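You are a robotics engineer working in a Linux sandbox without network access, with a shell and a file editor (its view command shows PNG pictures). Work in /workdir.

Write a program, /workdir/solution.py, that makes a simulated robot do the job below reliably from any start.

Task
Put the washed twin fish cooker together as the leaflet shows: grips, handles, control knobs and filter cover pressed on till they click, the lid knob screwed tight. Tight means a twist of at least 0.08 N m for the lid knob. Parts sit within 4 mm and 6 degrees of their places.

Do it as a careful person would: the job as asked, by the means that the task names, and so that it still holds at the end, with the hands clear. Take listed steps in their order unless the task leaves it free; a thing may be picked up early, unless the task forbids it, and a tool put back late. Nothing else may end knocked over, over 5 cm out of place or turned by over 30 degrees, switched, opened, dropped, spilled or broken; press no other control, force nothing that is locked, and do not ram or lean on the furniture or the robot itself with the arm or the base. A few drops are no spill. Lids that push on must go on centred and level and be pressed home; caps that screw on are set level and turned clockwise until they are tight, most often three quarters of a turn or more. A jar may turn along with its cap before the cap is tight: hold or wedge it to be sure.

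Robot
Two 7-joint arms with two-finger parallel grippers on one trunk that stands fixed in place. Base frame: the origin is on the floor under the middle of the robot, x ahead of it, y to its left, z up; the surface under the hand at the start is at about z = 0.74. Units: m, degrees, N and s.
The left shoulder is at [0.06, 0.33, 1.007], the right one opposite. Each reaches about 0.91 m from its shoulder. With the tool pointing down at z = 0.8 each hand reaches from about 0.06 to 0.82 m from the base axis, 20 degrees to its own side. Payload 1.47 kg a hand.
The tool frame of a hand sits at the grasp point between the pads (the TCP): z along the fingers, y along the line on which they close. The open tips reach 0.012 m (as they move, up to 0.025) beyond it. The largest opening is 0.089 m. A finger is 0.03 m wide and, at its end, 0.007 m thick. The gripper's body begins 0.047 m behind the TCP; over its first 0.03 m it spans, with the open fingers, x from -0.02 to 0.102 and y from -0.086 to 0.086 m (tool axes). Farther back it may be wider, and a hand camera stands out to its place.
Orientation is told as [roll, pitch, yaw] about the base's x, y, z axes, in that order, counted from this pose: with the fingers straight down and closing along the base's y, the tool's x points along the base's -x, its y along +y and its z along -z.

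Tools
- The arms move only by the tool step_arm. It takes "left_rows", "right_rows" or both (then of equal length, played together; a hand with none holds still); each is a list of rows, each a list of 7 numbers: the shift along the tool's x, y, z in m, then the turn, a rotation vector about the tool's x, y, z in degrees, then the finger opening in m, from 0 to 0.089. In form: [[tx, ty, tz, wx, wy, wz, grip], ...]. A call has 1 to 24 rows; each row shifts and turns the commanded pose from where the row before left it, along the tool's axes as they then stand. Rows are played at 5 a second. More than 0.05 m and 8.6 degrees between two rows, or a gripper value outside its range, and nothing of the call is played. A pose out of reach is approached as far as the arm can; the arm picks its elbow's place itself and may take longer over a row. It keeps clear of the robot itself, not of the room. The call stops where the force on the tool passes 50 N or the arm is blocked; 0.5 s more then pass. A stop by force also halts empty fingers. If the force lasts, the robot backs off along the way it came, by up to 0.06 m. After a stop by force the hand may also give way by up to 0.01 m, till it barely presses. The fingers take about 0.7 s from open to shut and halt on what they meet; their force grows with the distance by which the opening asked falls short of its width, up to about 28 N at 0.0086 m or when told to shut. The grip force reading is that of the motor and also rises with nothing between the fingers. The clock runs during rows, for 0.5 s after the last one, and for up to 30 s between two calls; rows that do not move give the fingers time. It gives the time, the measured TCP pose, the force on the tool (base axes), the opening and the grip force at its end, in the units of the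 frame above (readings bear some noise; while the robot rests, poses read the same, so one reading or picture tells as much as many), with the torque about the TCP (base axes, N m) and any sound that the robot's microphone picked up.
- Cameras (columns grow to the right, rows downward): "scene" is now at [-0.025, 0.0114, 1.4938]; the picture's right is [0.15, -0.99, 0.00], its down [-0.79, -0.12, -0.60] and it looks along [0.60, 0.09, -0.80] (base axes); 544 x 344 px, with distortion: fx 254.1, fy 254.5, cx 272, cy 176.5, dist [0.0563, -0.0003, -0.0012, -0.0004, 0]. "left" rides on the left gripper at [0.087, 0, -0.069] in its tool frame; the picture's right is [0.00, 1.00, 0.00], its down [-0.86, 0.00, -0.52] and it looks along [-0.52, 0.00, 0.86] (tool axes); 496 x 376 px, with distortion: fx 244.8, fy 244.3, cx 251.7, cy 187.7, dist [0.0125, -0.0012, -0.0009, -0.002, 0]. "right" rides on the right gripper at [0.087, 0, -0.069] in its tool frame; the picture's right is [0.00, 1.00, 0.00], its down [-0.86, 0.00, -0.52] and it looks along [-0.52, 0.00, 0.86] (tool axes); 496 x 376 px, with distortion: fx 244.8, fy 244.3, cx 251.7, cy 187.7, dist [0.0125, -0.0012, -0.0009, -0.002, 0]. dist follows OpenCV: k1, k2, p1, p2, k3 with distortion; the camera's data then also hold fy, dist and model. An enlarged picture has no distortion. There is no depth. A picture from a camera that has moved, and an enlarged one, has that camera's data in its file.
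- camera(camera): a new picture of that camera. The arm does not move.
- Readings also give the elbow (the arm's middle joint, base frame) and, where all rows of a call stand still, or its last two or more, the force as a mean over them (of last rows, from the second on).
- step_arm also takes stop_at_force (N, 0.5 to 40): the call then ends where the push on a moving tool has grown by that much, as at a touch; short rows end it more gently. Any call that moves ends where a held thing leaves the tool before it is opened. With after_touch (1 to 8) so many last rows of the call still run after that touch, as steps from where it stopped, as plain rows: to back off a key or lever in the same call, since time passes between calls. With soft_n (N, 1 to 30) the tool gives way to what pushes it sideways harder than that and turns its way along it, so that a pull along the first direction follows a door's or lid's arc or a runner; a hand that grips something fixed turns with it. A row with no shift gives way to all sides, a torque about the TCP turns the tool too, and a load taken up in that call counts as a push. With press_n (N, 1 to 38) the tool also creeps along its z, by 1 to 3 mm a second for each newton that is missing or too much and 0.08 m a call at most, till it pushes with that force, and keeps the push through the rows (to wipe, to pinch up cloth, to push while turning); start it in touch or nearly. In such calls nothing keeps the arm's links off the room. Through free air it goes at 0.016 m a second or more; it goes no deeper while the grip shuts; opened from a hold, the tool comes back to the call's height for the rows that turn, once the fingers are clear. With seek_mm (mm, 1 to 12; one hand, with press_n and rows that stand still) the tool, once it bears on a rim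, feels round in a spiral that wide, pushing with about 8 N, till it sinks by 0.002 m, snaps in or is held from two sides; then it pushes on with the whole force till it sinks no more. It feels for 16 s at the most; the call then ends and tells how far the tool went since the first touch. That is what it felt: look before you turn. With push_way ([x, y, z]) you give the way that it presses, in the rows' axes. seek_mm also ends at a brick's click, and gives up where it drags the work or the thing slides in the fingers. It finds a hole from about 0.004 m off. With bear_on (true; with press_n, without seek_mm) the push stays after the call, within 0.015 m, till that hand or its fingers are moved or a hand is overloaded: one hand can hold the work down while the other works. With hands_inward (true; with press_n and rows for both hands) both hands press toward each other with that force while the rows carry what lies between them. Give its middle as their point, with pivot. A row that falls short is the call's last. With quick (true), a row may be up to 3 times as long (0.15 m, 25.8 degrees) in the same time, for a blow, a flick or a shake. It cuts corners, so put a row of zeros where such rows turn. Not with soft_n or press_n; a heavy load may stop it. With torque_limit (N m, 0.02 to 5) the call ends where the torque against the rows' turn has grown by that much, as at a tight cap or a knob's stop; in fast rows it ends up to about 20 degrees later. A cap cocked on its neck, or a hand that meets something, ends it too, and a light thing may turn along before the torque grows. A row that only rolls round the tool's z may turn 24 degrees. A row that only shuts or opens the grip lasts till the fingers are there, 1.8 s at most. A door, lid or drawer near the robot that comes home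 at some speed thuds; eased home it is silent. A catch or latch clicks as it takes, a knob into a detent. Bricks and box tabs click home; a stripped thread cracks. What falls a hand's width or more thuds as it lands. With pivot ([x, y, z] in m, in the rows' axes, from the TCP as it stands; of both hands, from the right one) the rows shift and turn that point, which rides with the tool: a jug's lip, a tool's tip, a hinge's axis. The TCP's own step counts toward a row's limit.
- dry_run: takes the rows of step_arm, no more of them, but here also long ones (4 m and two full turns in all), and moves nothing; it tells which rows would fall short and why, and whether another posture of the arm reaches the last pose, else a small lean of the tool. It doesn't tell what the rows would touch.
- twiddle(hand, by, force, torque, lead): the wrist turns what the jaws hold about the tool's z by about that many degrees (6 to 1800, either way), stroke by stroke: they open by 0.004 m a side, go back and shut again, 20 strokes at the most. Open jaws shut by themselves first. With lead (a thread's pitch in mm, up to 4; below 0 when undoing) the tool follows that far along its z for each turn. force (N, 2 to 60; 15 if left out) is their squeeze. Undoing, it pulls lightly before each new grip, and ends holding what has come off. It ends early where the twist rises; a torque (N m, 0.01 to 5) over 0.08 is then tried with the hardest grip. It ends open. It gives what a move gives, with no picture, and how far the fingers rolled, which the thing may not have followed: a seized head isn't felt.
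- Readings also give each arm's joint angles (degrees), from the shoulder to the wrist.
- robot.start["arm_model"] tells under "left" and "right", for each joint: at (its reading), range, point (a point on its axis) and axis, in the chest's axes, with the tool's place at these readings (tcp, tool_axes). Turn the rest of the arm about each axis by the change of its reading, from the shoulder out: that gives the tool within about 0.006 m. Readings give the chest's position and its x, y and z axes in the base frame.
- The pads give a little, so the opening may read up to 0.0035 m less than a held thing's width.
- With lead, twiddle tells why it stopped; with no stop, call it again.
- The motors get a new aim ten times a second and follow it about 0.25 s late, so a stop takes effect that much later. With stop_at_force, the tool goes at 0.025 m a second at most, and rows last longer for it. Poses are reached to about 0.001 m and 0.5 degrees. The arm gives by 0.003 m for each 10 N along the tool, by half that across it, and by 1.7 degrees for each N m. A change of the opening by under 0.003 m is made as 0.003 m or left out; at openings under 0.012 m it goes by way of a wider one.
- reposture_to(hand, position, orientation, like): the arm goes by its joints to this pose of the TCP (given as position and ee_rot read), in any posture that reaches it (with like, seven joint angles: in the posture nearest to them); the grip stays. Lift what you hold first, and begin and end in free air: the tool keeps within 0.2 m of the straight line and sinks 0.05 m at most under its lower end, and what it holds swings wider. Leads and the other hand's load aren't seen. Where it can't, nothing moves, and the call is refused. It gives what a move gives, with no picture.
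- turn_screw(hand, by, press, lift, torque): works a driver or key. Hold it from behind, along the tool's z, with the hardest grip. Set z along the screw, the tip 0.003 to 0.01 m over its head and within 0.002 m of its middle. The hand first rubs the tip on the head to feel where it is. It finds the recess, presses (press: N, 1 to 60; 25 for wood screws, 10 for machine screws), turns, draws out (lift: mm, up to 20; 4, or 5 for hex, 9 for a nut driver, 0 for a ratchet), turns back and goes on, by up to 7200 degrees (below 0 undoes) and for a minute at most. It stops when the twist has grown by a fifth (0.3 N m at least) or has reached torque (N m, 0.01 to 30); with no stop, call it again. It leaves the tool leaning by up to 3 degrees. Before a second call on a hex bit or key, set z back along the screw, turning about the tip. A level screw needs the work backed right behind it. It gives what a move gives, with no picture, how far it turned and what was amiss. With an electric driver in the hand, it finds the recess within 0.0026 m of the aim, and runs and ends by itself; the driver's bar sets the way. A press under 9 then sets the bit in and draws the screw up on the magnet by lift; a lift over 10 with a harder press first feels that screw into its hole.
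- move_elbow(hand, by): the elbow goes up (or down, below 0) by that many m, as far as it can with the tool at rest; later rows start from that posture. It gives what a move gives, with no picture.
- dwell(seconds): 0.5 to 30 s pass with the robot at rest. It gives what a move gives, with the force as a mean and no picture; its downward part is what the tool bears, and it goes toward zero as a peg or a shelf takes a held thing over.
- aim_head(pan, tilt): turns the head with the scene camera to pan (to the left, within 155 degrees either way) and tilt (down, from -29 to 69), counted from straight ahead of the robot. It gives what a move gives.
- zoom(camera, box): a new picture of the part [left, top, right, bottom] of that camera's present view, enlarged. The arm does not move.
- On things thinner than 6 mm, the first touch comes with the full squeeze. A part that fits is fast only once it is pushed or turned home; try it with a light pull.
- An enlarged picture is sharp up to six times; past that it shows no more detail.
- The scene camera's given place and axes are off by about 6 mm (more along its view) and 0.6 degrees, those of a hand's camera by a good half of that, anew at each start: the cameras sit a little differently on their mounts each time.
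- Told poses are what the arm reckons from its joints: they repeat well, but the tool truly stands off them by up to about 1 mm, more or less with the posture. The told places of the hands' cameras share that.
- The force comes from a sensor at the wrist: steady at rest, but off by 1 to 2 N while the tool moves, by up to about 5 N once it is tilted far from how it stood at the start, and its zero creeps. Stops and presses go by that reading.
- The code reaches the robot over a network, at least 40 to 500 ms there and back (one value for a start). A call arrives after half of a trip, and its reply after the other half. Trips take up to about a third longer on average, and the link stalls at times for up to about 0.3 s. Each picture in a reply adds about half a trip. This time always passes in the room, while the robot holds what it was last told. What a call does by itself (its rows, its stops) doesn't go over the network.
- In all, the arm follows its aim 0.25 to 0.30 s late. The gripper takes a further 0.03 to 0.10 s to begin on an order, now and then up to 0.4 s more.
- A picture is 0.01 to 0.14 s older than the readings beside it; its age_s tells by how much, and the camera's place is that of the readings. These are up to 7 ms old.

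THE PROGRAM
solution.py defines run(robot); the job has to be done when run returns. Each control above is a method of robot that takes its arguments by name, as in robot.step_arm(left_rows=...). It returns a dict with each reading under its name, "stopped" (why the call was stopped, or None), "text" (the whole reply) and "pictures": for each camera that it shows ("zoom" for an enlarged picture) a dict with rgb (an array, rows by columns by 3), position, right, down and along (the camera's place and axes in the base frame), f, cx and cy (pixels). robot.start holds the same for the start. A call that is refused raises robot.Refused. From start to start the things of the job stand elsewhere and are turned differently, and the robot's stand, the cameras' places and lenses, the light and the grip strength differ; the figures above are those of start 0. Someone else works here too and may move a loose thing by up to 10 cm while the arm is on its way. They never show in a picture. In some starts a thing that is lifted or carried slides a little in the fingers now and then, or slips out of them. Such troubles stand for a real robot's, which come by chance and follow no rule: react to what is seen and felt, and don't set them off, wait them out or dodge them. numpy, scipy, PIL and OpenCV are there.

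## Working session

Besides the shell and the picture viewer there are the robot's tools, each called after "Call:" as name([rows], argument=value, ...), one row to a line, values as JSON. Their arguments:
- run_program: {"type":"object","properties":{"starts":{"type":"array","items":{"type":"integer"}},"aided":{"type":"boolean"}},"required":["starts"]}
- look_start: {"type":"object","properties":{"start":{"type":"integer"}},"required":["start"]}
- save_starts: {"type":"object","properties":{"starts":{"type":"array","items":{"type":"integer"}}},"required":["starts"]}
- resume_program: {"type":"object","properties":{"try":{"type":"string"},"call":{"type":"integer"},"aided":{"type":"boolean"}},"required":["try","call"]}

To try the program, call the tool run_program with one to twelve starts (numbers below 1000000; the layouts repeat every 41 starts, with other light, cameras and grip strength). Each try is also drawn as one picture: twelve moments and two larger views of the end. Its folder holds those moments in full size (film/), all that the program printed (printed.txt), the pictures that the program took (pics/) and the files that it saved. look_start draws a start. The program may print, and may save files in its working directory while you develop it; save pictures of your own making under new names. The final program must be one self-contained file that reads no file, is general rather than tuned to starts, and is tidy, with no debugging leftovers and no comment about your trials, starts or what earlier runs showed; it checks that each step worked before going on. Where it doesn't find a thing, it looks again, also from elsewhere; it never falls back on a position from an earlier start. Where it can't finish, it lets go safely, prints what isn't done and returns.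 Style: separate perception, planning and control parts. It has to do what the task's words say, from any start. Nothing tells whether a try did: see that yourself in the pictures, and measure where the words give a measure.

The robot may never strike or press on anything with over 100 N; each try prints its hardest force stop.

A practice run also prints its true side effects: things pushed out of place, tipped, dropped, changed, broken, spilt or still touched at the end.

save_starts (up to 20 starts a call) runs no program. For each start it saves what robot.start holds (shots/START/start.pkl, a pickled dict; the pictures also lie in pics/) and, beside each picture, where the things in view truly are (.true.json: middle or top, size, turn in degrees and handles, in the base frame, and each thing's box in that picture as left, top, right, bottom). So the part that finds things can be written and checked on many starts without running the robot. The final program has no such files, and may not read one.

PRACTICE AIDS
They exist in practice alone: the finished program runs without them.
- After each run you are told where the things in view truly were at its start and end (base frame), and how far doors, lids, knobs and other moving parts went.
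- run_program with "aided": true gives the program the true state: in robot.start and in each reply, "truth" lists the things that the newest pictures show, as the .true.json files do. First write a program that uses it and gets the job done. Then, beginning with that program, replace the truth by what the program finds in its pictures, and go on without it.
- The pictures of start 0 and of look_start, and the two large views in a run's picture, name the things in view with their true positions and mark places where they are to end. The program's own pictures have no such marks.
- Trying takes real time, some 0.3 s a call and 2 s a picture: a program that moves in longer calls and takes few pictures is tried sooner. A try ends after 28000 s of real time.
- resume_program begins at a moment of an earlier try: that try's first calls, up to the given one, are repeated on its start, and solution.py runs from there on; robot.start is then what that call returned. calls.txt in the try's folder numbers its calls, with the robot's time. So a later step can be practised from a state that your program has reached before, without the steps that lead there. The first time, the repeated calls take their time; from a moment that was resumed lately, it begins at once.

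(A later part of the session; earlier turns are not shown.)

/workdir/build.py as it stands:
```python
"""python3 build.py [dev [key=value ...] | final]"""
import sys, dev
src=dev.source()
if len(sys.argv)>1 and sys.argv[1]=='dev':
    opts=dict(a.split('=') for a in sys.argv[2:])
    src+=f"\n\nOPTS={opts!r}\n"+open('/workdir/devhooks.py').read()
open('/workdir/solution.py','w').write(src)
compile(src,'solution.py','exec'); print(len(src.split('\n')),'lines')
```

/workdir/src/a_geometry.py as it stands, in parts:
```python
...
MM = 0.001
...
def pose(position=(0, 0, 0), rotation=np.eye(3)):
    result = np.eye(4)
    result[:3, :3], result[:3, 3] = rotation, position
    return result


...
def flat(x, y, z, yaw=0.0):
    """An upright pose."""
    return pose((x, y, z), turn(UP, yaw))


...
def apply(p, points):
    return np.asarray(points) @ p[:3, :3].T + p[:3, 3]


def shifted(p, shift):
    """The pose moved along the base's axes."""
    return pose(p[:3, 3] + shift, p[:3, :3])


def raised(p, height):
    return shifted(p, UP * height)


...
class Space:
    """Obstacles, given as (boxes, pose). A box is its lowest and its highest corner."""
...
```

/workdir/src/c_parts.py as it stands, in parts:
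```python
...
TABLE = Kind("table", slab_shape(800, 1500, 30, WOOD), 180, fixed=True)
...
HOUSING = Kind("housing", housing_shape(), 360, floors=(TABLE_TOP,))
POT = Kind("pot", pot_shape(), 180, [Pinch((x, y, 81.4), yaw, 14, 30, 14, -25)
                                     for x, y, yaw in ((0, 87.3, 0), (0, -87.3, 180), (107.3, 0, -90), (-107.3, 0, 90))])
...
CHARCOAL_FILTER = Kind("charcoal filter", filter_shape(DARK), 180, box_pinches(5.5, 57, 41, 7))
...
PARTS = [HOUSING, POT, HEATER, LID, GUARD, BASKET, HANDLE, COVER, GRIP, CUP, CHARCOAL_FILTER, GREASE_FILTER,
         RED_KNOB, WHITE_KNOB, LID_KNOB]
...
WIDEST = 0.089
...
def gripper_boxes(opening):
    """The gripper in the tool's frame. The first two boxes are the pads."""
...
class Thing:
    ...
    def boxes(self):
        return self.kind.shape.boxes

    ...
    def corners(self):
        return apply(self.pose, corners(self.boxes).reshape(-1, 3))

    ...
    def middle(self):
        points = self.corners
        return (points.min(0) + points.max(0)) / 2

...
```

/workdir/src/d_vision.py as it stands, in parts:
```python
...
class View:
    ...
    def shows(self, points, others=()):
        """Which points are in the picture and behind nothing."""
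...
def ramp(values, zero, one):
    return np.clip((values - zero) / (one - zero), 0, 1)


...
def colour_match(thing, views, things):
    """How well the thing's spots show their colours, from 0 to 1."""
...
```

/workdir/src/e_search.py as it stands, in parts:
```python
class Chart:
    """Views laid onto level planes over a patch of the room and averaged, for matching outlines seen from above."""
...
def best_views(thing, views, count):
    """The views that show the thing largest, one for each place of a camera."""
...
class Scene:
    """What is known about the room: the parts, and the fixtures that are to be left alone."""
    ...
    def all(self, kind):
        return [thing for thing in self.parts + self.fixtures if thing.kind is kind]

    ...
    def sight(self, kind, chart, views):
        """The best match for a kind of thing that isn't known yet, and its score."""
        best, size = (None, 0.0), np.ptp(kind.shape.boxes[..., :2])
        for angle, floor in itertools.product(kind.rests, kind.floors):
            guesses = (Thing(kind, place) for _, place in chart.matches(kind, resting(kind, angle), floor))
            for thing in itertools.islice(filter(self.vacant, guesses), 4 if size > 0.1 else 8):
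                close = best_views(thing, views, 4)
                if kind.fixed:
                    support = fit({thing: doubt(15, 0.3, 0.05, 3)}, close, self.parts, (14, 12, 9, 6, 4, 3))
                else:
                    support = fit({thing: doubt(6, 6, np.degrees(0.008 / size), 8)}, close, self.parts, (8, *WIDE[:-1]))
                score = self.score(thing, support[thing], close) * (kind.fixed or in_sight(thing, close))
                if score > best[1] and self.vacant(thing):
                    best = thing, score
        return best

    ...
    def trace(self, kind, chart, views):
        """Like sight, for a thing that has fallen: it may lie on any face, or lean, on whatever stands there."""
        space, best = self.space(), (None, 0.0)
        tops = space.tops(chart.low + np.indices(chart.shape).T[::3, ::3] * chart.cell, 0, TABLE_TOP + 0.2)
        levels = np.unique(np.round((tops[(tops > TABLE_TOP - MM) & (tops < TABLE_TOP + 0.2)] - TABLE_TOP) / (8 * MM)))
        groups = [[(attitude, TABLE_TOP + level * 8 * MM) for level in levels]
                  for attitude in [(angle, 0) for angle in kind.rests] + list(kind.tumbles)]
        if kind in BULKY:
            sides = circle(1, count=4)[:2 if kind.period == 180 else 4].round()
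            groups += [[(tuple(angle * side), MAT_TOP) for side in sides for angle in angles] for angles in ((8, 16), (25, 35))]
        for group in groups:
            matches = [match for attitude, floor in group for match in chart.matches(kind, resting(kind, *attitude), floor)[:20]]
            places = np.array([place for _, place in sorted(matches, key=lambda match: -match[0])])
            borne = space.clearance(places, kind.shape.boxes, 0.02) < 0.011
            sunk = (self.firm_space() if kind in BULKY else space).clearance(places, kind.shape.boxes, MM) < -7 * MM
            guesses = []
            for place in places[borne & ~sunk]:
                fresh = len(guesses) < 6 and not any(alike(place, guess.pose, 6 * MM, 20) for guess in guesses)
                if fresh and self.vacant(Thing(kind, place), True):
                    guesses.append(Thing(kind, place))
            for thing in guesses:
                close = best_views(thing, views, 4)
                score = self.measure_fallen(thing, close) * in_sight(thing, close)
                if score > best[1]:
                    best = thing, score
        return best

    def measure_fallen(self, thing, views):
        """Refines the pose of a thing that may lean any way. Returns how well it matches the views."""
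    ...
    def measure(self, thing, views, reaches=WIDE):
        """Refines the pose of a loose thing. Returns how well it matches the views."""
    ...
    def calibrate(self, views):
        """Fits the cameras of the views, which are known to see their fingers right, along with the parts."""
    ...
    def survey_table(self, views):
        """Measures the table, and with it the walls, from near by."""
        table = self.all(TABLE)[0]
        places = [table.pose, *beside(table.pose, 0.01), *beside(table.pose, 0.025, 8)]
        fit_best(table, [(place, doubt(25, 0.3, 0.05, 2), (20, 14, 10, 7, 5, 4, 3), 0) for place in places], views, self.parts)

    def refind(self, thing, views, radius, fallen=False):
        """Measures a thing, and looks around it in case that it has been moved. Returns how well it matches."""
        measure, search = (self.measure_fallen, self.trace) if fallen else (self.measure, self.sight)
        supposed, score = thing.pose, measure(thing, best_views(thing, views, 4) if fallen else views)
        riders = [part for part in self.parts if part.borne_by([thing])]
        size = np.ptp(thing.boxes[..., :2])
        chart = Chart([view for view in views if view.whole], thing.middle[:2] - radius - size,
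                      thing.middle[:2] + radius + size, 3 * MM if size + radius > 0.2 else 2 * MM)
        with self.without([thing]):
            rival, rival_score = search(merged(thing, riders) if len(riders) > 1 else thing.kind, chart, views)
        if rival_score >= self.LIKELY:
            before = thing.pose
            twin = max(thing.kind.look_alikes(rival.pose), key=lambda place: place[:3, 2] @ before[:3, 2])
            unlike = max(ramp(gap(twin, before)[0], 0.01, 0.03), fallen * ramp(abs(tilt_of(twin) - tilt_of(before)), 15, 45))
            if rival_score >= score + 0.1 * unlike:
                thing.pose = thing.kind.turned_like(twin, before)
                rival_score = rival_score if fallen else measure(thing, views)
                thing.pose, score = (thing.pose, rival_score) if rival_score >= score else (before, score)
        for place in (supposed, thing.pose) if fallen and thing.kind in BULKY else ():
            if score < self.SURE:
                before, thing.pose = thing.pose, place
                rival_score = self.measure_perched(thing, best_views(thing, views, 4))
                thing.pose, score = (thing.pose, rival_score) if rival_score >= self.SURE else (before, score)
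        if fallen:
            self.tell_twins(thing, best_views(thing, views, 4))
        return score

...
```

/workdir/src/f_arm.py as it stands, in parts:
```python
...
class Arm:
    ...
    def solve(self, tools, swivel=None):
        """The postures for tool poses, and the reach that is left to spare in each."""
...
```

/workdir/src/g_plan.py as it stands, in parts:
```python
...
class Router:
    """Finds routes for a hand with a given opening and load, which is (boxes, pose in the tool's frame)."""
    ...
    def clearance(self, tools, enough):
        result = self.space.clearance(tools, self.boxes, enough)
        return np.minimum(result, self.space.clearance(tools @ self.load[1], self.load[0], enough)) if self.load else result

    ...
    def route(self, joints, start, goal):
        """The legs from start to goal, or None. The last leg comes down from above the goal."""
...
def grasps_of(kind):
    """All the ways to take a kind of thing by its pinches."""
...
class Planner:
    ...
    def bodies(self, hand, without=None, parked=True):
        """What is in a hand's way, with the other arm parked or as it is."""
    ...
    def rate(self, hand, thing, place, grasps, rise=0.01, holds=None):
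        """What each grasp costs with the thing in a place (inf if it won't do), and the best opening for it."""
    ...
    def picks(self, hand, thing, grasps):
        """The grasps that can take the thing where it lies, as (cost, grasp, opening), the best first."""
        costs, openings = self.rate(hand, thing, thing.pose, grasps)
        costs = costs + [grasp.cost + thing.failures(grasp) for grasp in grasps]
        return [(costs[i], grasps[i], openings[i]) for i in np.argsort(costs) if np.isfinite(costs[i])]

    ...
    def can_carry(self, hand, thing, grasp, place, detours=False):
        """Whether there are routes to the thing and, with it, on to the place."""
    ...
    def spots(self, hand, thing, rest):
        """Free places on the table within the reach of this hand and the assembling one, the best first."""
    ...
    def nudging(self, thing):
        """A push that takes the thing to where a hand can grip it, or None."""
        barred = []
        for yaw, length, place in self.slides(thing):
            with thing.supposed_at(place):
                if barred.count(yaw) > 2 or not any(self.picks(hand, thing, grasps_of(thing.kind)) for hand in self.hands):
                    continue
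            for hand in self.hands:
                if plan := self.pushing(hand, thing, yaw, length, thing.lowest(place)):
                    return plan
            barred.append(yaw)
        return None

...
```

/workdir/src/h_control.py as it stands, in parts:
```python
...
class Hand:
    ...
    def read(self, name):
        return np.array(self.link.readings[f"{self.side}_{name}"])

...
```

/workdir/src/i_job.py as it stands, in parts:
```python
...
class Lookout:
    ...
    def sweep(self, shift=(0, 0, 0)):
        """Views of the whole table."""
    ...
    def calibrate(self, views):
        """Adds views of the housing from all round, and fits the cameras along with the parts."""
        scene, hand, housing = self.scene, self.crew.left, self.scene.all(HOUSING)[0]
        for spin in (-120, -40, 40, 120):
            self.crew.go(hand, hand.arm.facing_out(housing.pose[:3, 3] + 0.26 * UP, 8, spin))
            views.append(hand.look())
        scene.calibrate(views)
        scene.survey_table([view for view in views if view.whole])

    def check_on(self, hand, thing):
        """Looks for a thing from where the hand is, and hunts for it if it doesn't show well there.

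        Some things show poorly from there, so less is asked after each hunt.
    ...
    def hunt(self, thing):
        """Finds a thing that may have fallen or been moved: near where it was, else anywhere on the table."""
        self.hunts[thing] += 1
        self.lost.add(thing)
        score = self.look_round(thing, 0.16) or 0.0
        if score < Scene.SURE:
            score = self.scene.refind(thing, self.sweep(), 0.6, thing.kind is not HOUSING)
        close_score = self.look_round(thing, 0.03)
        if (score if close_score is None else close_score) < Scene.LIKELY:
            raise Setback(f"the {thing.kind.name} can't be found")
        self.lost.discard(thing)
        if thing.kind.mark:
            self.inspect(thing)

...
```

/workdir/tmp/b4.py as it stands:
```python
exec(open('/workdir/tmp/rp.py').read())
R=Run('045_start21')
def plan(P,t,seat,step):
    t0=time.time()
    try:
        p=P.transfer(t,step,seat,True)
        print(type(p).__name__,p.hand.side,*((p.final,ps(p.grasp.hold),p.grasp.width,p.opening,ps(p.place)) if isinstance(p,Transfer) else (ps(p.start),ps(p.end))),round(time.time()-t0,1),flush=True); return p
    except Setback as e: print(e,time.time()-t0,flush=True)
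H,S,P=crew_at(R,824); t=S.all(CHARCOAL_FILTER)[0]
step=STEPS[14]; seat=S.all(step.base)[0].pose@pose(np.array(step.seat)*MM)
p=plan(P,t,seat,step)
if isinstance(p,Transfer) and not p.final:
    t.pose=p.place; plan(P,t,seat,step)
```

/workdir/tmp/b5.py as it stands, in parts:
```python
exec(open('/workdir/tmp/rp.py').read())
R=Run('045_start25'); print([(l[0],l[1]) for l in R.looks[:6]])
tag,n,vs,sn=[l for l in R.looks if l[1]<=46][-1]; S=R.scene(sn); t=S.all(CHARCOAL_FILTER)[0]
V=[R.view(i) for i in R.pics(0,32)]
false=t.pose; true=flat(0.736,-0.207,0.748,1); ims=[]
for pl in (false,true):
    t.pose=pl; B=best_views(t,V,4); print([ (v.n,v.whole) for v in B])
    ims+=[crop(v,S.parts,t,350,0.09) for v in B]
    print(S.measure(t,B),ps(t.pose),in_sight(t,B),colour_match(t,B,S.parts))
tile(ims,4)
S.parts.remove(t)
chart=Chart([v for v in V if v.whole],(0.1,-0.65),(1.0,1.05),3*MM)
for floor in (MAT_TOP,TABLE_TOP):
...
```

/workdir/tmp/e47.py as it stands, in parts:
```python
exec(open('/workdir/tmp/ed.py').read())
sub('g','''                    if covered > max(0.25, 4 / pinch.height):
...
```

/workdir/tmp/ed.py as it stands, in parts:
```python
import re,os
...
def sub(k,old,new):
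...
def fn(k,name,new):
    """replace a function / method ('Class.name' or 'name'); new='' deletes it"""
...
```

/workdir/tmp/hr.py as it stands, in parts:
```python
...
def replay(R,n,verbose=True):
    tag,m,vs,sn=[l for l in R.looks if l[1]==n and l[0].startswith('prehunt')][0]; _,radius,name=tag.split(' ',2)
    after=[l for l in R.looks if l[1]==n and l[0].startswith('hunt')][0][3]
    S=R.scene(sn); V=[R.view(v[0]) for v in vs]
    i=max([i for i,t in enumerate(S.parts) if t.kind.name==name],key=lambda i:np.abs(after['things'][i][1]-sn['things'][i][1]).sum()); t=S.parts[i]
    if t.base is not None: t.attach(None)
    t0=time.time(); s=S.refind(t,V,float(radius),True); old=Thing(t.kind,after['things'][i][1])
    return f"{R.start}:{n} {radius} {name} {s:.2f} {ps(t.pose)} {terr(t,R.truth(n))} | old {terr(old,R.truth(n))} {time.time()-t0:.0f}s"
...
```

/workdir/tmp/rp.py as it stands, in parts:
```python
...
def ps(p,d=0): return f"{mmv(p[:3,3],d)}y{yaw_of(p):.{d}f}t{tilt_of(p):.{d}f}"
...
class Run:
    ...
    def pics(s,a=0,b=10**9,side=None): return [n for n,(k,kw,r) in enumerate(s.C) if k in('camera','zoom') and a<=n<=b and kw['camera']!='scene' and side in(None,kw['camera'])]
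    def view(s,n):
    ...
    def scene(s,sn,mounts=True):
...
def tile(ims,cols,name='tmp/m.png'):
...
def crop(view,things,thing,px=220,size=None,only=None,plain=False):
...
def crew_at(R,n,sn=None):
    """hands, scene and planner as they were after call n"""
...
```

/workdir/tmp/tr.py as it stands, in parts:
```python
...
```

```bash
cd /workdir/tmp; export OMP_NUM_THREADS=1 OPENBLAS_NUM_THREADS=1; cat > e48.py <<'E'
exec(open('/workdir/tmp/ed.py').read())
fn('e','in_sight','''
def in_sight(thing, views, others):
    """1 if a thing lies open to the views, less if too much of it is outside or hidden for a match to mean much."""
    points = thing.middle + 0.8 * (thing.corners - thing.middle)
    inside, open_to = (np.any([view.shows(points, hiding) for view in views], 0).mean() for hiding in ((), others))
    return ramp(inside, 0.3, 0.8) * ramp(open_to, 0, 0.5)
''')
sub('e','(kind.fixed or in_sight(thing, close))','(kind.fixed or in_sight(thing, close, self.parts))')
sub('e','* in_sight(thing, close)\n','* in_sight(thing, close, self.parts)\n')
sub('i','''        scene.calibrate(views)
        scene.survey_table([view for view in views if view.whole])
''','''        scene.calibrate(views)
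        scene.survey_table([view for view in views if view.whole])
        for part in scene.parts:
            if scene.measure(part, best_views(part, views, 4)) < Scene.SURE:
                scene.refind(part, views, 1.2)
''')
sub('i','''        """Adds views of the housing from all round, and fits the cameras along with the parts."""''',
'''        """Adds views of the housing from all round, fits the cameras along with the parts, and seeks doubtful ones anew."""''')
E
python e48.py; cat > hr2.py <<'E'
from hr import *
for r in sys.argv[1:]:
    R=Run(r)
    for l in [l for l in R.looks if l[0].startswith('prehunt') and not l[0].startswith('prehunt 0.03')][:4]:
        if 'housing' in l[0]: continue
        try: print(replay(R,l[1]),flush=True)
        except Exception as e: print(r,l[1],'EXC',repr(e))
E
ls ../runs | grep -c 044; (timeout 560 python hr2.py $(cd ../runs; ls -d 044_*) > hr_a.txt 2>&1 &); timeout 560 python hr2.py $(cd ../runs; ls -d 045_*) > hr_b.txt 2>&1; sleep 5; cat hr_a.txt hr_b.txt | sed 's/\.0 / /g; s/\.0)/)/g' | cut -c1-150
```

```text
12
205:420 0.16 handle 0.87 (373 284 739)y135t2 ERR(-0.3 -0.1 -0.9)y-0.4t2/0 | old ERR(-0.3 -0.1 -0.9)y-0.4t2/0 39s
205:612 0.16 grease filter 0.72 (546 53 750)y-117t8 ERR(-0.3 -0.8 2)y-0.0t8/180 | old ERR(-0.3 -0.8 2)y-0.0t8/180 6s
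206:253 0.16 red knob 0.56 (630 696 754)y-157t90 ERR(0.6 -0.1 -1.2)y-15.0t90/84 | old ERR(0.6 -0.1 -1.2)y-15.0t90/84 11s
206:309 0.16 red knob 0.55 (660 693 754)y-120t90 ERR(0.4 -0.1 -1.2)y-14.6t90/84 | old ERR(0.4 -0.1 -1.2)y-14.6t90/84 15s
206:635 0.16 handle 0.82 (619 -128 740)y169t0 ERR(0.2 0.5 -0.1)y-0.6t0/0 | old ERR(0.2 0.5 -0.1)y-0.6t0/0 32s
208:230 0.16 pot 0.15 (593 239 752)y92t0 ERR(20.7 6.8 -109)y-8.7t0/31 | old ERR(20.7 6.8 -109)y-8.7t0/31 38s
208:259 0.6 pot 0.13 (594 239 753)y90t1 ERR(21.5 6.6 -107.6)y-10.6t1/31 | old ERR(21.5 6.6 -107.6)y-10.6t1/31 123s
208:334 0.16 pot 0.00 (591 239 756)y90t2 ERR(74.5 94.8 -106)y-13.2t2/33 | old ERR(74.5 94.8 -106)y-13.2t2/33 37s
208:363 0.6 pot 0.00 (590 241 755)y90t2 ERR(74.2 96.1 -107.5)y-13.1t2/33 | old ERR(74.2 96.1 -107.5)y-13.1t2/33 99s
209:421 0.16 handle 0.83 (662 -12 747)y-0t2 ERR(-0.2 -0.7 -1.5)y-0.0t2/0 | old ERR(-0.2 -0.7 -1.5)y-0.0t2/0 31s
209:612 0.16 lid 0.68 (400 -150 748)y-0t0 ERR(-0.6 -0.8 -0.1)y-0.0t0/0 | old ERR(-0.6 -0.8 -0.1)y-0.0t0/0 63s
21:234 0.16 red knob 0.77 (568 482 748)y43t1 ERR(0 -1.6 0.5)y0.0t1/0 | old ERR(0 -1.6 0.5)y0.0t1/0 19s
21:285 0.16 red knob 0.76 (568 482 748)y43t0 ERR(-0.2 -1.6 0.7)y0.4t0/0 | old ERR(-0.2 -1.6 0.7)y0.4t0/0 18s
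21:810 0.16 charcoal filter 0.94 (559 -24 748)y-73t1 ERR(-1.8 -0.3 0.6)y0.1t1/0 | old ERR(-1.8 -0.3 0.6)y0.1t1/0 6s
21:843 0.16 charcoal filter 0.86 (559 -24 748)y-73t1 ERR(-1.7 -0.5 0.8)y0.2t1/0 | old ERR(-1.7 -0.5 0.8)y0.2t1/0 6s
22:146 0.16 side grip 0.88 (331 596 747)y58t0 ERR(-0.3 -0.5 -1)y-0.2t0/0 | old ERR(-0.3 -0.5 -1)y-0.2t0/0 16s
22:309 0.16 white knob 0.66 (313 749 748)y-63t0 ERR(-0.4 -0.3 0.9)y0.1t0/0 | old ERR(-0.4 -0.3 0.9)y0.1t0/0 8s
22:685 0.16 grease filter 0.82 (745 -147 747)y-180t0 ERR(0.2 0.4 -0.5)y0.4t0/0 | old ERR(0.2 0.4 -0.5)y0.4t0/0 7s
22:737 0.16 grease filter 0.69 (676 -123 748)y-179t0 ERR(-0.3 0.2 0.7)y-0.2t0/0 | old ERR(-0.3 0.2 0.7)y-0.2t0/0 2s
23:76 0.16 drip cup 0.65 (356 558 748)y58t2 ERR(0.5 -0.1 -0.1)y0.5t2/0 | old ERR(0.5 -0.1 -0.1)y0.5t2/0 15s
24:619 0.16 lid knob 0.79 (640 -439 748)y1t0 ERR(-0.4 -0.4 -0.3)y-0.2t0/0 | old ERR(-0.4 -0.4 -0.3)y-0.2t0/0 9s
25:345 0.16 basket 0.65 (329 -30 749)y0t1 ERR(-0.7 -0.4 0.9)y-0.5t1/0 | old ERR(-0.7 -0.4 0.9)y-0.5t1/0 48s
25:601 0.16 grease filter 0.60 (571 41 748)y-64t0 ERR(0.3 -0.8 0.2)y-0.1t0/0 | old ERR(0.3 -0.8 0.2)y-0.1t0/0 3s
25:663 0.16 charcoal filter 0.01 (707 725 737)y89t7 ERR(-29.6 930.8 -11)y88.5t7/0 | old ERR(-29.6 930.8 -11)y88.5t7/0 4s
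25:693 0.6 charcoal filter 0.46 (587 124 740)y3t0 ERR(-149 330.5 -8)y1.7t0/0 | old ERR(-149 330.5 -8)y1.7t0/0 10s
26:156 0.16 pot 0.80 (541 814 747)y38t0 ERR(0.9 0.6 -1.1)y0.0t0/0 | old ERR(0.9 0.6 -1.1)y0.0t0/0 38s
28:77 0.16 drip cup 0.40 (274 617 745)y133t0 ERR(0.1 1 -3.4)y-1.2t0/0 | old ERR(0.1 1 -3.4)y-1.2t0/0 11s
28:107 0.6 drip cup 0.59 (292 594 772)y44t90 ERR(4.6 -7.6 3.5)y89.6t90/0 | old ERR(4.6 -7.6 3.5)y89.6t90/0 34s
28:165 0.16 drip cup 0.68 (274 615 743)y134t0 ERR(-0.3 -0.8 -5.5)y0.0t0/0 | old ERR(-0.3 -0.8 -5.5)y0.0t0/0 14s
29:217 0.6 pot 0.75 (481 784 748)y25t0 ERR(0.7 0 -0.2)y0.4t0/0 | old ERR(0.7 0 -0.2)y0.4t0/0 103s
29:716 0.16 lid knob 0.82 (631 -401 740)y2t0  | old  12s
30:193 0.16 pot 0.32 (298 318 773)y42t13 ERR(2.3 -47.1 25.4)y89.7t13/3 | old ERR(-0.4 0.3 -1.1)y-0.4t3/3 37s
30:297 0.16 heater 0.59 (378 523 763)y-89t38 ERR(-0.3 -0.2 -1.8)y-0.0t38/37 | old ERR(-0.3 -0.2 -1.8)y-0.0t38/37 79s
```

```bash
cd /workdir/tmp; export OMP_NUM_THREADS=1 OPENBLAS_NUM_THREADS=1; python tr.py 045_start30 170 215 | cut -c1-200; (SRC=/workdir/old/src_045 python hr.py 045_start30:193 > hr_a.txt &) ; cat > b6.py <<'E'
from rp import *
R=Run('045_start25')
tag,m,vs,sn=[l for l in R.looks if l[1]==693 and l[0].startswith('hunt')][0]; S=R.scene(sn); V=[R.view(v[0]) for v in vs]; t=S.all(CHARCOAL_FILTER)[0]
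ims=[]
for pl in (t.pose,flat(0.736,-0.207,0.748,1)):
    t.pose=pl; B=best_views(t,V,4); print([(v.n,v.whole) for v in B]); ims+=[crop(v,S.parts,t,300,0.09) for v in B]
    print(S.measure_fallen(t,B),ps(t.pose),in_sight(t,B,[p for p in S.parts if p is not t]),colour_match(t,B,S.parts))
tile(ims,4)
E
python b6.py; sleep 25; cat hr_a.txt
```

```text
171  gauge housing .73 (-.7 .1 0)[0 0 -.2]ERR(0 -1 0)y0t0/0
171  gauge side grip .91 (-.1 0 0)[0 0 0]ERR(-1 0 0)y0t0/0 due (0 -.1 0)[0 0 0]
171 STEP 3 pot real 701s
171  plan left FINAL hold (0 95 98)y180t155 tilt 25 open 36/14 to (554 194 768)y90t0 .2s
176  measure pot .65 (569 807 748)y172t0 (.1 -.3 .6)[.1 0 -.1] ERR(0 -1 0)y0t0/0
178  gripped 13.9 27.9 [.2, -1.0, -.1]
178  skim len .71/.53 1.1s
181  > (453.9 207.6 1014.0) F [-.1, .4, .4] w 0 ['the held thing left the tool; the commanded pose is now the measured one']
181 SETBACK the left hand was the held thing left the tool; the commanded pose is now the measured one
193  HUNT .16 pot .57 (304 375 745)y132t3 ERR(0 0 -1)y0t3/3 28s
207  HUNT .03 pot .40 (305 374 746)y132t3 ERR(0 0 0)y0t3/3 42s
212  gauge housing .69 (.9 -.8 0)[0 0 .2]ERR(0 1 0)y0t0/0
212  skim None 1.4s
212  skim None 1.2s
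212  skim None 1.3s
212  skim None 1.0s
212  plan left stage hold (0 -95 98)y0t155 tilt 23 open 36/14 to (550 725 748)y0t0 7.6s
[(679, False), (669, False), (683, False), (674, True)]
0.4921844534843009 (586 126 738)y2t0 1.0 0.75
[(669, False), (672, False), (682, True), (674, True)]
0.7253425830882261 (735 -208 746)y1t0 1.0 0.9807692307692307
```

View /workdir/tmp/m.png

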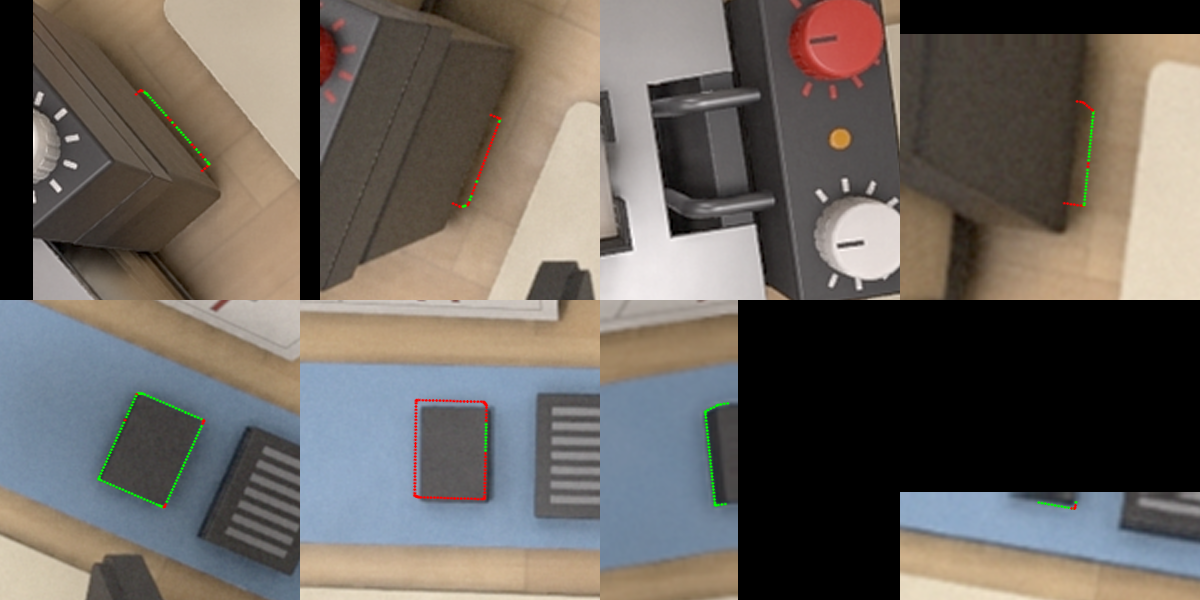

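```bash
cd /workdir/tmp; export OMP_NUM_THREADS=1 OPENBLAS_NUM_THREADS=1; cat hr_a.txt; cat > b7.py <<'E'
from rp import *
R=Run('045_start30')
tag,m,vs,sn=[l for l in R.looks if l[1]==193 and l[0].startswith('hunt')][0]; S=R.scene(sn); V=[R.view(v[0]) for v in vs]; t=S.all(POT)[0]
B=best_views(t,V,4); print([(v.n,v.whole) for v in B]); others=[p for p in S.parts if p is not t]
for k in (1,0.8):
    pts=t.middle+k*(t.corners-t.middle)
    print(k,[np.any([v.shows(pts,h) for v in B],0).mean() for h in ((),others)])
print(S.measure_fallen(t,B),ps(t.pose),in_sight(t,B,others))
tile([crop(v,S.parts,t,400,0.2) for v in B],4)
E
python b7.py
```

```text
30:193 0.16 pot 0.57 (304 375 745)y132t3 ERR(-0.4 0.3 -1.1)y-0.4t3/3 | old ERR(-0.4 0.3 -1.1)y-0.4t3/3 29s
[(192, True), (189, True), (186, True)]
1 [np.float64(0.7083333333333334), np.float64(0.7083333333333334)]
0.8 [np.float64(0.5), np.float64(0.5)]
0.6952636907345 (305 375 745)y132t3 0.4
```

```bash
cd /workdir/tmp; export OMP_NUM_THREADS=1 OPENBLAS_NUM_THREADS=1; cat > e49.py <<'E'
exec(open('/workdir/tmp/ed.py').read())
fn('e','in_sight','''
def in_sight(thing, views, others):
    """1 if a thing lies open to the views, less if too much of it is outside or hidden for a match to mean much."""
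    def share(points, hiding=()):
        return np.any([view.shows(points, hiding) for view in views], 0).mean()

    inner = thing.middle + np.vstack([scale * (thing.corners - thing.middle) for scale in (0.3, 0.8)])
    return ramp(share(thing.corners), 0.3, 0.8) * ramp(share(inner, others) / max(share(inner), 0.01), 0, 0.6)
''')
sub('e','''        size = np.ptp(thing.boxes[..., :2])
        chart = Chart([view for view in views if view.whole], thing.middle[:2] - radius - size,
                      thing.middle[:2] + radius + size, 3 * MM if size + radius > 0.2 else 2 * MM)
''','''        span, table = radius + np.ptp(thing.boxes[..., :2]), self.all(TABLE)[0].corners[:, :2]
        low, high = np.clip(thing.middle[:2] + [[-span], [span]], table.min(0) - 0.1, table.max(0) + 0.1)
        chart = Chart([view for view in views if view.whole], low, np.maximum(high, low + 0.1), 3 * MM if span > 0.2 else 2 * MM)
''')
sub('i','self.scene.refind(thing, self.sweep(), 0.6, thing.kind is not HOUSING)','self.scene.refind(thing, self.sweep(), np.inf, thing.kind is not HOUSING)')
sub('i','scene.refind(part, views, 1.2)','scene.refind(part, views, np.inf)')
E
python e49.py; sed -i 's/s=S.refind(t,V,float(radius),True)/s=S.refind(t,V,float(radius) if float(radius)<0.5 else np.inf,True)/' hr.py; (python hr.py 045_start30:193 045_start25:693 045_start28:107 045_start25:345 > hr_a.txt &); python b5.py | tail -1; cat > b8.py <<'E'
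exec(open('/workdir/tmp/rp.py').read())
R=Run('045_start25')
tag,n,vs,sn=[l for l in R.looks if l[1]<=46][-1]; S=R.scene(sn); t=S.all(CHARCOAL_FILTER)[0]
V=[R.view(i) for i in R.pics(0,46)]; t0=time.time()
print(S.refind(t,V,np.inf),ps(t.pose),time.time()-t0)
t=S.all(HOUSING)[0]; print(S.refind(t,V,np.inf),ps(t.pose),time.time()-t0)
E
python b8.py; python hr.py 045_start21:810 045_start29:217; cat hr_a.txt; grep -n "radius" ../devhooks.py
```

```text
[(26, False), (29, True)]
0.6397919286002094 (734 -206 748)y-179t0 7.25465202331543
0.4857833525046596 (591 257 740)y-176t0 25.885820150375366
21:810 0.16 charcoal filter 0.94 (559 -24 748)y-73t1 ERR(-1.8 -0.3 0.6)y0.1t1/0 | old ERR(-1.8 -0.3 0.6)y0.1t1/0 6s
29:217 0.6 pot 0.75 (481 784 748)y25t0 ERR(0.7 0.0 -0.2)y0.4t0/0 | old ERR(0.7 0.0 -0.2)y0.4t0/0 73s
30:193 0.16 pot 0.57 (304 375 745)y132t3 ERR(-0.5 0.3 -1.2)y-0.4t3/3 | old ERR(-0.4 0.3 -1.1)y-0.4t3/3 36s
25:693 0.6 charcoal filter 0.73 (735 -208 746)y1t0 ERR(-1.1 -2.2 -1.5)y0.3t0/0 | old ERR(-149.0 330.5 -8.0)y1.7t0/0 9s
28:107 0.6 drip cup 0.50 (274 617 744)y131t0 ERR(-0.4 1.4 -4.0)y-2.6t0/0 | old ERR(4.6 -7.6 3.5)y89.6t90/0 33s
50:def _(old,self,thing,views,radius,fallen=False):
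52:    if fallen: keep(f'prehunt {radius} '+thing.kind.name,views)
53:    r=old(self,thing,views,radius,fallen)
54:    if fallen: T('  HUNT',radius,thing.kind.name,f'{r:.2f}',ps(thing.pose),terr(thing),f'{time.time()-t:.0f}s'); keep('hunt '+thing.kind.name,views)Traceback (most recent call last):
  File "/workdir/tmp/b5.py", line 9, in <module>
    print(S.measure(t,B),ps(t.pose),in_sight(t,B),colour_match(t,B,S.parts))
                                    ~~~~~~~~^^^^^
TypeError: in_sight() missing 1 required positional argument: 'others'
```

```bash
cd /workdir/tmp; export OMP_NUM_THREADS=1 OPENBLAS_NUM_THREADS=1; cat > b9.py <<'E'
exec(open('/workdir/tmp/rp.py').read())
for st in range(20,32):
    R=Run(f'045_start{st}'); n0=R.looks[0][1]
    tag,n,vs,sn=[l for l in R.looks if l[1]<=n0][-1]; S=R.scene(sn); V=[R.view(i) for i in R.pics(0,n0-8)]
    print(st,[(t.kind.name,round(s,2)) for t in S.parts if (s:=in_sight(t,best_views(t,V,4),[p for p in S.parts if p is not t]))<0.99])
E
(python b9.py > b9.txt 2>&1 &); cat > b10.py <<'E'
exec(open('/workdir/tmp/rp.py').read())
R=Run('045_start21'); H,S,P=crew_at(R,824); t=S.all(CHARCOAL_FILTER)[0]; h=H[1]
print([ (f.kind.name,round(f.corners[:,2].max(),4)) for f in S.fixtures])
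pk=P.picks(h,t,grasps_of(t.kind)); g=pk[0][1]
print('lowest',apply(g.hold,corners(gripper_boxes(g.width)))[...,2].min(), t.boxes)
sp=P.spots(h,t,np.eye(4)); c=np.array([P.rate(h,t,p,[g])[0][0] for p in sp[:300]]); print(len(sp),np.isfinite(c).sum())
for p in sp[:300][np.isfinite(c)][:5]: print(ps(p),P.can_carry(h,t,g,raised(p,0.02)))
start=t.pose@g.hold; hover=start@pose((0,0,-P.HOVER))
R0=Router(h.arm,Space(P.bodies(h)),min(g.width+0.022,WIDEST)); print(R0.clearance(hover,0.03),[round(R0.clearance(raised(hover,d),0.03)[0]*1e3) for d in np.arange(0,0.25,0.02)])
print(bool(R0.route(h.arm.solve(h.home)[0][0],h.home,hover)))
E
python b10.py; sleep 20; cat b9.txt
```

```text
[('table', np.float64(0.7387)), ('wall', np.float64(2.2087)), ('heater stand', np.float64(0.8117)), ('wide mat', np.float64(0.7477)), ('wide mat', np.float64(0.7476)), ('narrow mat', np.float64(0.7479)), ('leaflet', np.float64(0.9983))]
lowest 0.0014641016151377556 [[[-0.0284 -0.0203  0.    ]
  [ 0.0284  0.0203  0.0088]]]
2630 160
(450 -100 748)y-60t0 False
(450 -100 748)y-90t0 False
(425 -75 748)y-60t0 False
(450 -100 748)y-30t0 False
(450 -100 748)y-120t0 False
[0.02082556] [21, 13, 7, 1, 1, 3, 19, 30, 30, 30, 30, 30, 30]
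False
20 []
21 []
22 [('pot', np.float64(0.87))]
23 []
24 []
25 [('charcoal filter', np.float64(0.21))]
26 [('basket', np.float64(0.96))]
27 []
28 []
29 []
30 []
31 []
```

```bash
cd /workdir/tmp; export OMP_NUM_THREADS=1 OPENBLAS_NUM_THREADS=1; cat > e50.py <<'E'
exec(open('/workdir/tmp/ed.py').read())
sub('g','''        """A push that takes the thing to where a hand can grip it, or None."""
        barred = []
''','''        """A push that takes the thing to where a hand can grip it well, or None."""
        barred, sound = [], [grasp for grasp in grasps_of(thing.kind) if grasp.cost < 1.8]
''')
sub('g','not any(self.picks(hand, thing, grasps_of(thing.kind)) for hand in self.hands):','not any(self.picks(hand, thing, sound) for hand in self.hands):')
E
python e50.py; cat >> b4.py <<'E'
for k in PARTS: print(k.name,len(grasps_of(k)),sum(g.cost<1.8 for g in grasps_of(k)),end='; ')
if isinstance(p,Nudge):
    t.pose=shifted(t.pose,(p.end-p.start)[:3,3]*0.95); print(ps(t.pose)); plan(P,t,seat,step)
E
python b4.py
```

```text
Nudge left (521 -38 777)y-15t122 (615 -35 777)y-15t122 60.7
housing 0 0; pot 40 4; heater 484 204; lid 149 68; guard 734 504; basket 481 186; handle 4506 1410; filter cover 6552 3128; side grip 10636 3672; drip cup 4840 3016; charcoal filter 3040 1948; grease filter 3040 1948; red knob 2712 2280; white knob 2712 2280; lid knob 2444 2168; (648 -21 748)y-73t1
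Transfer left False (18 0 28)y-0t175 0.041 0.063 (450 -75 748)y-30t0 1.4
```

```bash
cd /workdir; python - <<'E'
exec(open('/workdir/tmp/ed.py').read())
sub('g','if grasp.cost < 1.8]','if grasp.cost < 1.8 or grasp.pinch.slant]')
E
cd /workdir/runs/045_start22; ls; ls pics | head -8; ls pics | wc -l; sed -n '1,6p;100,106p' calls.txt | cut -c1-400; cat /workdir/src/h_control.py
```

```text
calls.pkl
calls.txt
film
film.png
looks.pkl
pics
printed.txt
solution.py
state_0.pkl
state_1.pkl
state_10.pkl
state_11.pkl
state_12.pkl
state_13.pkl
state_14.pkl
state_15.pkl
state_16.pkl
state_2.pkl
state_3.pkl
state_4.pkl
state_5.pkl
state_6.pkl
state_7.pkl
state_8.pkl
state_9.pkl
state_end.pkl
trace.txt
000_left.json
000_left.png
000_right.json
000_right.png
000_scene.json
000_scene.png
004_right.json
004_right.png
572
1 3.9 s reposture_to
2 7.7 s reposture_to
3 8.0 s camera
4 8.5 s zoom
5 12.9 s reposture_to
6 13.2 s camera
100 214.2 s step_arm
101 218.8 s step_arm
102 219.1 s camera
103 222.0 s step_arm
104 222.3 s camera
105 225.7 s step_arm
106 227.8 s step_arm


# ======================================================================================
# Control: moving, feeling and looking with the hands
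# ======================================================================================


@dataclass(frozen=True)
class Pace:
    """The longest shift and turn of one row."""
    shift: float
    turn: float


BRISK, STEADY, GENTLE, CREEP = Pace(0.04, 8.0), Pace(0.025, 6.0), Pace(0.01, 2.5), Pace(0.0025, 1.5)


class Link:
    """The robot, its newest readings and the clicks that it has heard."""

    def __init__(self, robot):
        self.robot, self.readings = robot, robot.start
        self.clicked = False

    def call(self, tool, **arguments):
        """Makes a call. A part has clicked from when it snaps on till when it pops off."""
        self.readings = getattr(self.robot, tool)(**arguments)
        for sound in re.findall(r"\b(snap|click|pop)", self.readings["text"].partition("heard:")[2].partition("\n")[0]):
            self.clicked = sound != "pop"
        return self.readings

    def picture(self, camera, box=None):
        if box is None:
            return self.robot.camera(camera=camera)["pictures"][camera]
        return self.robot.zoom(camera=camera, box=box)["pictures"]["zoom"]


def roll_pitch_yaw(rotation):
    yaw = heading(rotation[:, 0])
    pitch = heading((np.hypot(*rotation[:2, 0]), -rotation[2, 0]))
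    rest = turn((0, 1, 0), -pitch) @ turn(UP, -yaw) @ rotation
    return [float(heading(rest[1:, 1])), float(pitch), float(yaw)]


class Hand:
    """One arm with its gripper and camera. Its home is out of the other arm's way."""

    def __init__(self, link, side, swivels, home, lean):
        self.link, self.side = link, side
        self.arm = Arm(link.readings, side, swivels)
        self.home = self.arm.facing_out(self.arm.shoulder + home, lean)
        self.camera = Camera(link.readings["pictures"][side], self.pose)
        self.opening, self.load, self.gripped = WIDEST, None, None

    def read(self, name):
        return np.array(self.link.readings[f"{self.side}_{name}"])

    @property
    def pose(self):
        return pose(self.read("position"), Rotation.from_euler("xyz", self.read("ee_rot"), degrees=True).as_matrix()) @ DOWN

    @property
    def joints(self):
        return self.read("joint angles")

    @property
    def width(self):
        return float(np.clip(self.read("gripper_width"), 0, WIDEST))

    @property
    def bodies(self):
        return self.arm.bodies(self.joints, self.width)

    @property
    def clamps(self):
        """Whether something keeps the fingers from closing as far as they are told."""
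        return self.width > self.opening + 2 * MM

    def inward(self, point):
        """The level direction from a point to the shoulder."""
        return unit((self.arm.shoulder - point) * (1, 1, 0))

    def play(self, steps, **options):
        """Plays steps along the tool's axes. Tells whether a touch that was asked for has ended them."""
        rows = [[*map(float, step), float(self.opening)] for step in steps]
        stopped = self.link.call("step_arm", **{f"{self.side}_rows": rows}, **options)["stopped"]
        if stopped and not (options and "force" in stopped or "seek_mm" in options):
            raise Setback(f"the {self.side} hand was {stopped}")
        return bool(stopped)

    def follow(self, path, pace, **options):
        """Moves through the poses, easing in and out. Tells whether it ended at a touch."""
        path = [self.pose, *path]
        steps = np.array([difference(b, a) for a, b in itertools.pairwise(path)])
        lengths = np.maximum(np.linalg.norm(steps[:, :3], axis=1) / pace.shift,
                             np.degrees(np.linalg.norm(steps[:, 3:], axis=1)) / pace.turn)
        marks = np.r_[0, np.cumsum(lengths + 1e-9)]
        for begin, end in itertools.pairwise(np.linspace(0, marks[-1], int(marks[-1] / 20) + 2)):
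            count = int(np.ceil(end - begin))
            shares = np.r_[0.3, 0.7, np.ones(count - 2), 0.7, 0.3] if count > 2 else np.ones(count)
            places = np.interp(begin + (end - begin) * np.cumsum(shares) / shares.sum(), marks, np.arange(len(marks)))
            legs = np.minimum(places.astype(int), len(steps) - 1)
            poses = [self.pose] + [nudged(path[leg], steps[leg] * (place - leg)) for leg, place in zip(legs, places)]
            moves = [difference(inverse(a) @ b, np.eye(4)) for a, b in itertools.pairwise(poses)]
            if self.play([np.r_[move[:3], np.degrees(move[3:])] for move in moves] + [np.zeros(6)], **options):
                return True
        return False

    def move(self, goal, pace=GENTLE, **options):
        """Goes straight to the pose and corrects what the readings show to be left. Tells whether it touched."""
        for _ in range(3):
            if alike(self.pose, goal, 0.9 * MM, 0.6):
                break
            if self.follow([goal], pace, **options):
                return True
        return False

    def swing(self, goal, posture):
        """Goes by the joints, in parts short enough for the tool to stay near the straight line."""
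        halfway = (self.joints + posture) / 2
        middle, ends = self.arm.tools(halfway)[0], np.array([self.pose[:3, 3], goal[:3, 3]])
        divisible = np.abs(posture - self.joints).max() > 20
        if not divisible or (np.linalg.norm(middle[:3, 3] - ends.mean(0)) < 0.15 and middle[2, 3] > ends[:, 2].min() - 0.03):
            try:
                stopped = self.link.call("reposture_to", hand=self.side, position=goal[:3, 3].tolist(),
                                         orientation=roll_pitch_yaw((goal @ DOWN)[:3, :3]), like=posture.tolist())["stopped"]
            except self.link.robot.Refused as refusal:
                if not divisible:
                    raise Setback(f"the {self.side} arm can't swing there: {refusal}") from refusal
            else:
                if stopped:
                    raise Setback(f"the {self.side} hand was {stopped}")
                return
        self.swing(middle, halfway)
        self.swing(goal, posture)

    def travel(self, legs):
        for leg in legs:
            if leg.swing:
                self.swing(leg.tools[-1], leg.joints[-1])
            elif not all(alike(self.pose, tool, MM, 1) for tool in leg.tools):
                self.follow(leg.tools, STEADY if self.load else BRISK)

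    def grip(self, opening):
        self.opening = min(opening, WIDEST)
        if abs(self.width - self.opening) > 1.5 * MM:
            self.play([np.zeros(6)])

    def hold(self, thing):
        """Notes what the hand holds from now on and how it has gripped that, or that it holds nothing."""
        if self.load and self.load.base is self:
            self.load.attach(None)
        self.load = thing
        if thing:
            thing.attach(self)
            self.gripped = thing.offset

    def back_off(self, distance):
        self.move(self.pose @ pose((0, 0, -distance)), STEADY)

    def press(self, force, lean=0.3, **options):
        """Pushes down with the force and eases off again. A lean toward the shoulder makes up for the arm's give."""
        way = unit(lean * self.inward(self.pose[:3, 3]) - UP) @ self.pose[:3, :3]
        self.play([np.zeros(6)] * 6, press_n=force, push_way=way.tolist(), **options)
        self.play([np.zeros(6)] * 6, press_n=1, push_way=way.tolist())

    def twiddle(self, angle, torque, lead):
        """Turns what the jaws hold. Tells by how much, and whether it has become tight."""
        text = self.link.call("twiddle", hand=self.side, by=angle, force=15, torque=torque, lead=lead)["text"]
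        self.opening = self.width
        rolled = re.search(r"fingers rolled: (-?[\d.]+)", text)
        return float(rolled[1]) if rolled else 0.0, "rose to the torque" in text

    def look(self, points=None):
        """A new view, enlarged to the points if any are given."""
        picture = self.link.picture(self.side, None if points is None else self.camera.box_around(points, self.pose))
        return View(picture, self.camera, self.pose, [(gripper_boxes(self.width)[:9] + np.array([[-2], [2]]) * MM, self.pose)])
```

```bash
cd /workdir; python build.py final; wc solution.py; python - <<'E'
import ast,re,collections
s=open('solution.py').read(); t=ast.parse(s)
names=collections.Counter(re.findall(r'[A-Za-z_]\w*',s))
defs=set()
for n in ast.walk(t):
    if isinstance(n,(ast.FunctionDef,ast.ClassDef)): defs.add(n.name)
    elif isinstance(n,ast.Name) and isinstance(n.ctx,ast.Store): defs.add(n.id)
    elif isinstance(n,ast.Attribute) and isinstance(n.ctx,ast.Store): defs.add(n.attr)
    elif isinstance(n,ast.arg): defs.add(n.arg)
    elif isinstance(n,(ast.Import,ast.ImportFrom)): defs|={a.asname or a.name for a in n.names}
print('once:',[d for d in defs if names[d]<2])
# unused locals/args per function
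for f in ast.walk(t):
    if isinstance(f,ast.FunctionDef):
        st={n.id for n in ast.walk(f) if isinstance(n,ast.Name) and isinstance(n.ctx,ast.Store)}|{a.arg for a in f.args.args}
        ld={n.id for n in ast.walk(f) if isinstance(n,ast.Name) and isinstance(n.ctx,ast.Load)}
        u=st-ld-{'_','self'}
        if u: print('unused',f.name,u)
import builtins
allstore=defs|set(dir(builtins))|{h.name for h in ast.walk(t) if isinstance(h,ast.ExceptHandler)}
print('undefined',{n.id for n in ast.walk(t) if isinstance(n,ast.Name) and n.id not in allstore})
L=s.split('\n'); print(collections.Counter(len(l)//5*5 for l in L if len(l)>115))
print([l for l in L if '#' in l and '====' not in l][:40])
E
sed -n 1,40p solution.py
```

```text
3121 lines
  3120  18907 160635 solution.py
once: ['run']
undefined set()
Counter({115: 57, 120: 38, 125: 19, 130: 5, 135: 2})
['# Geometry: poses are 4 x 4 matrices', '# Models: what each thing looks like, the room it takes, where it is held and where it goes', '# Perception: finding the things in pictures and measuring their poses', '# Planning: postures, routes and grasps', '# Control: moving, feeling and looking with the hands', '# The job']
"""Assembles the twin fish cooker in the order of its leaflet.

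Parts of this file: geometry, models of the things, perception, planning, control, the job.
Lengths are in m and angles in degrees, except in the models, which are written in mm.
"""
import collections
import contextlib
import copy
import functools
import itertools
import re
from dataclasses import dataclass

import cv2
import numpy as np
from scipy import fft
from scipy.linalg import block_diag
from scipy.spatial.transform import Rotation

# ======================================================================================
# Geometry: poses are 4 x 4 matrices
# ======================================================================================

MM = 0.001
UP = np.array([0.0, 0.0, 1.0])


def pose(position=(0, 0, 0), rotation=np.eye(3)):
    result = np.eye(4)
    result[:3, :3], result[:3, 3] = rotation, position
    return result


def turn(axis, degrees):
    """The rotation matrix about an axis."""
    return Rotation.from_rotvec(unit(np.asarray(axis, float)) * np.radians(degrees)).as_matrix()


def flat(x, y, z, yaw=0.0):
    """An upright pose."""
```

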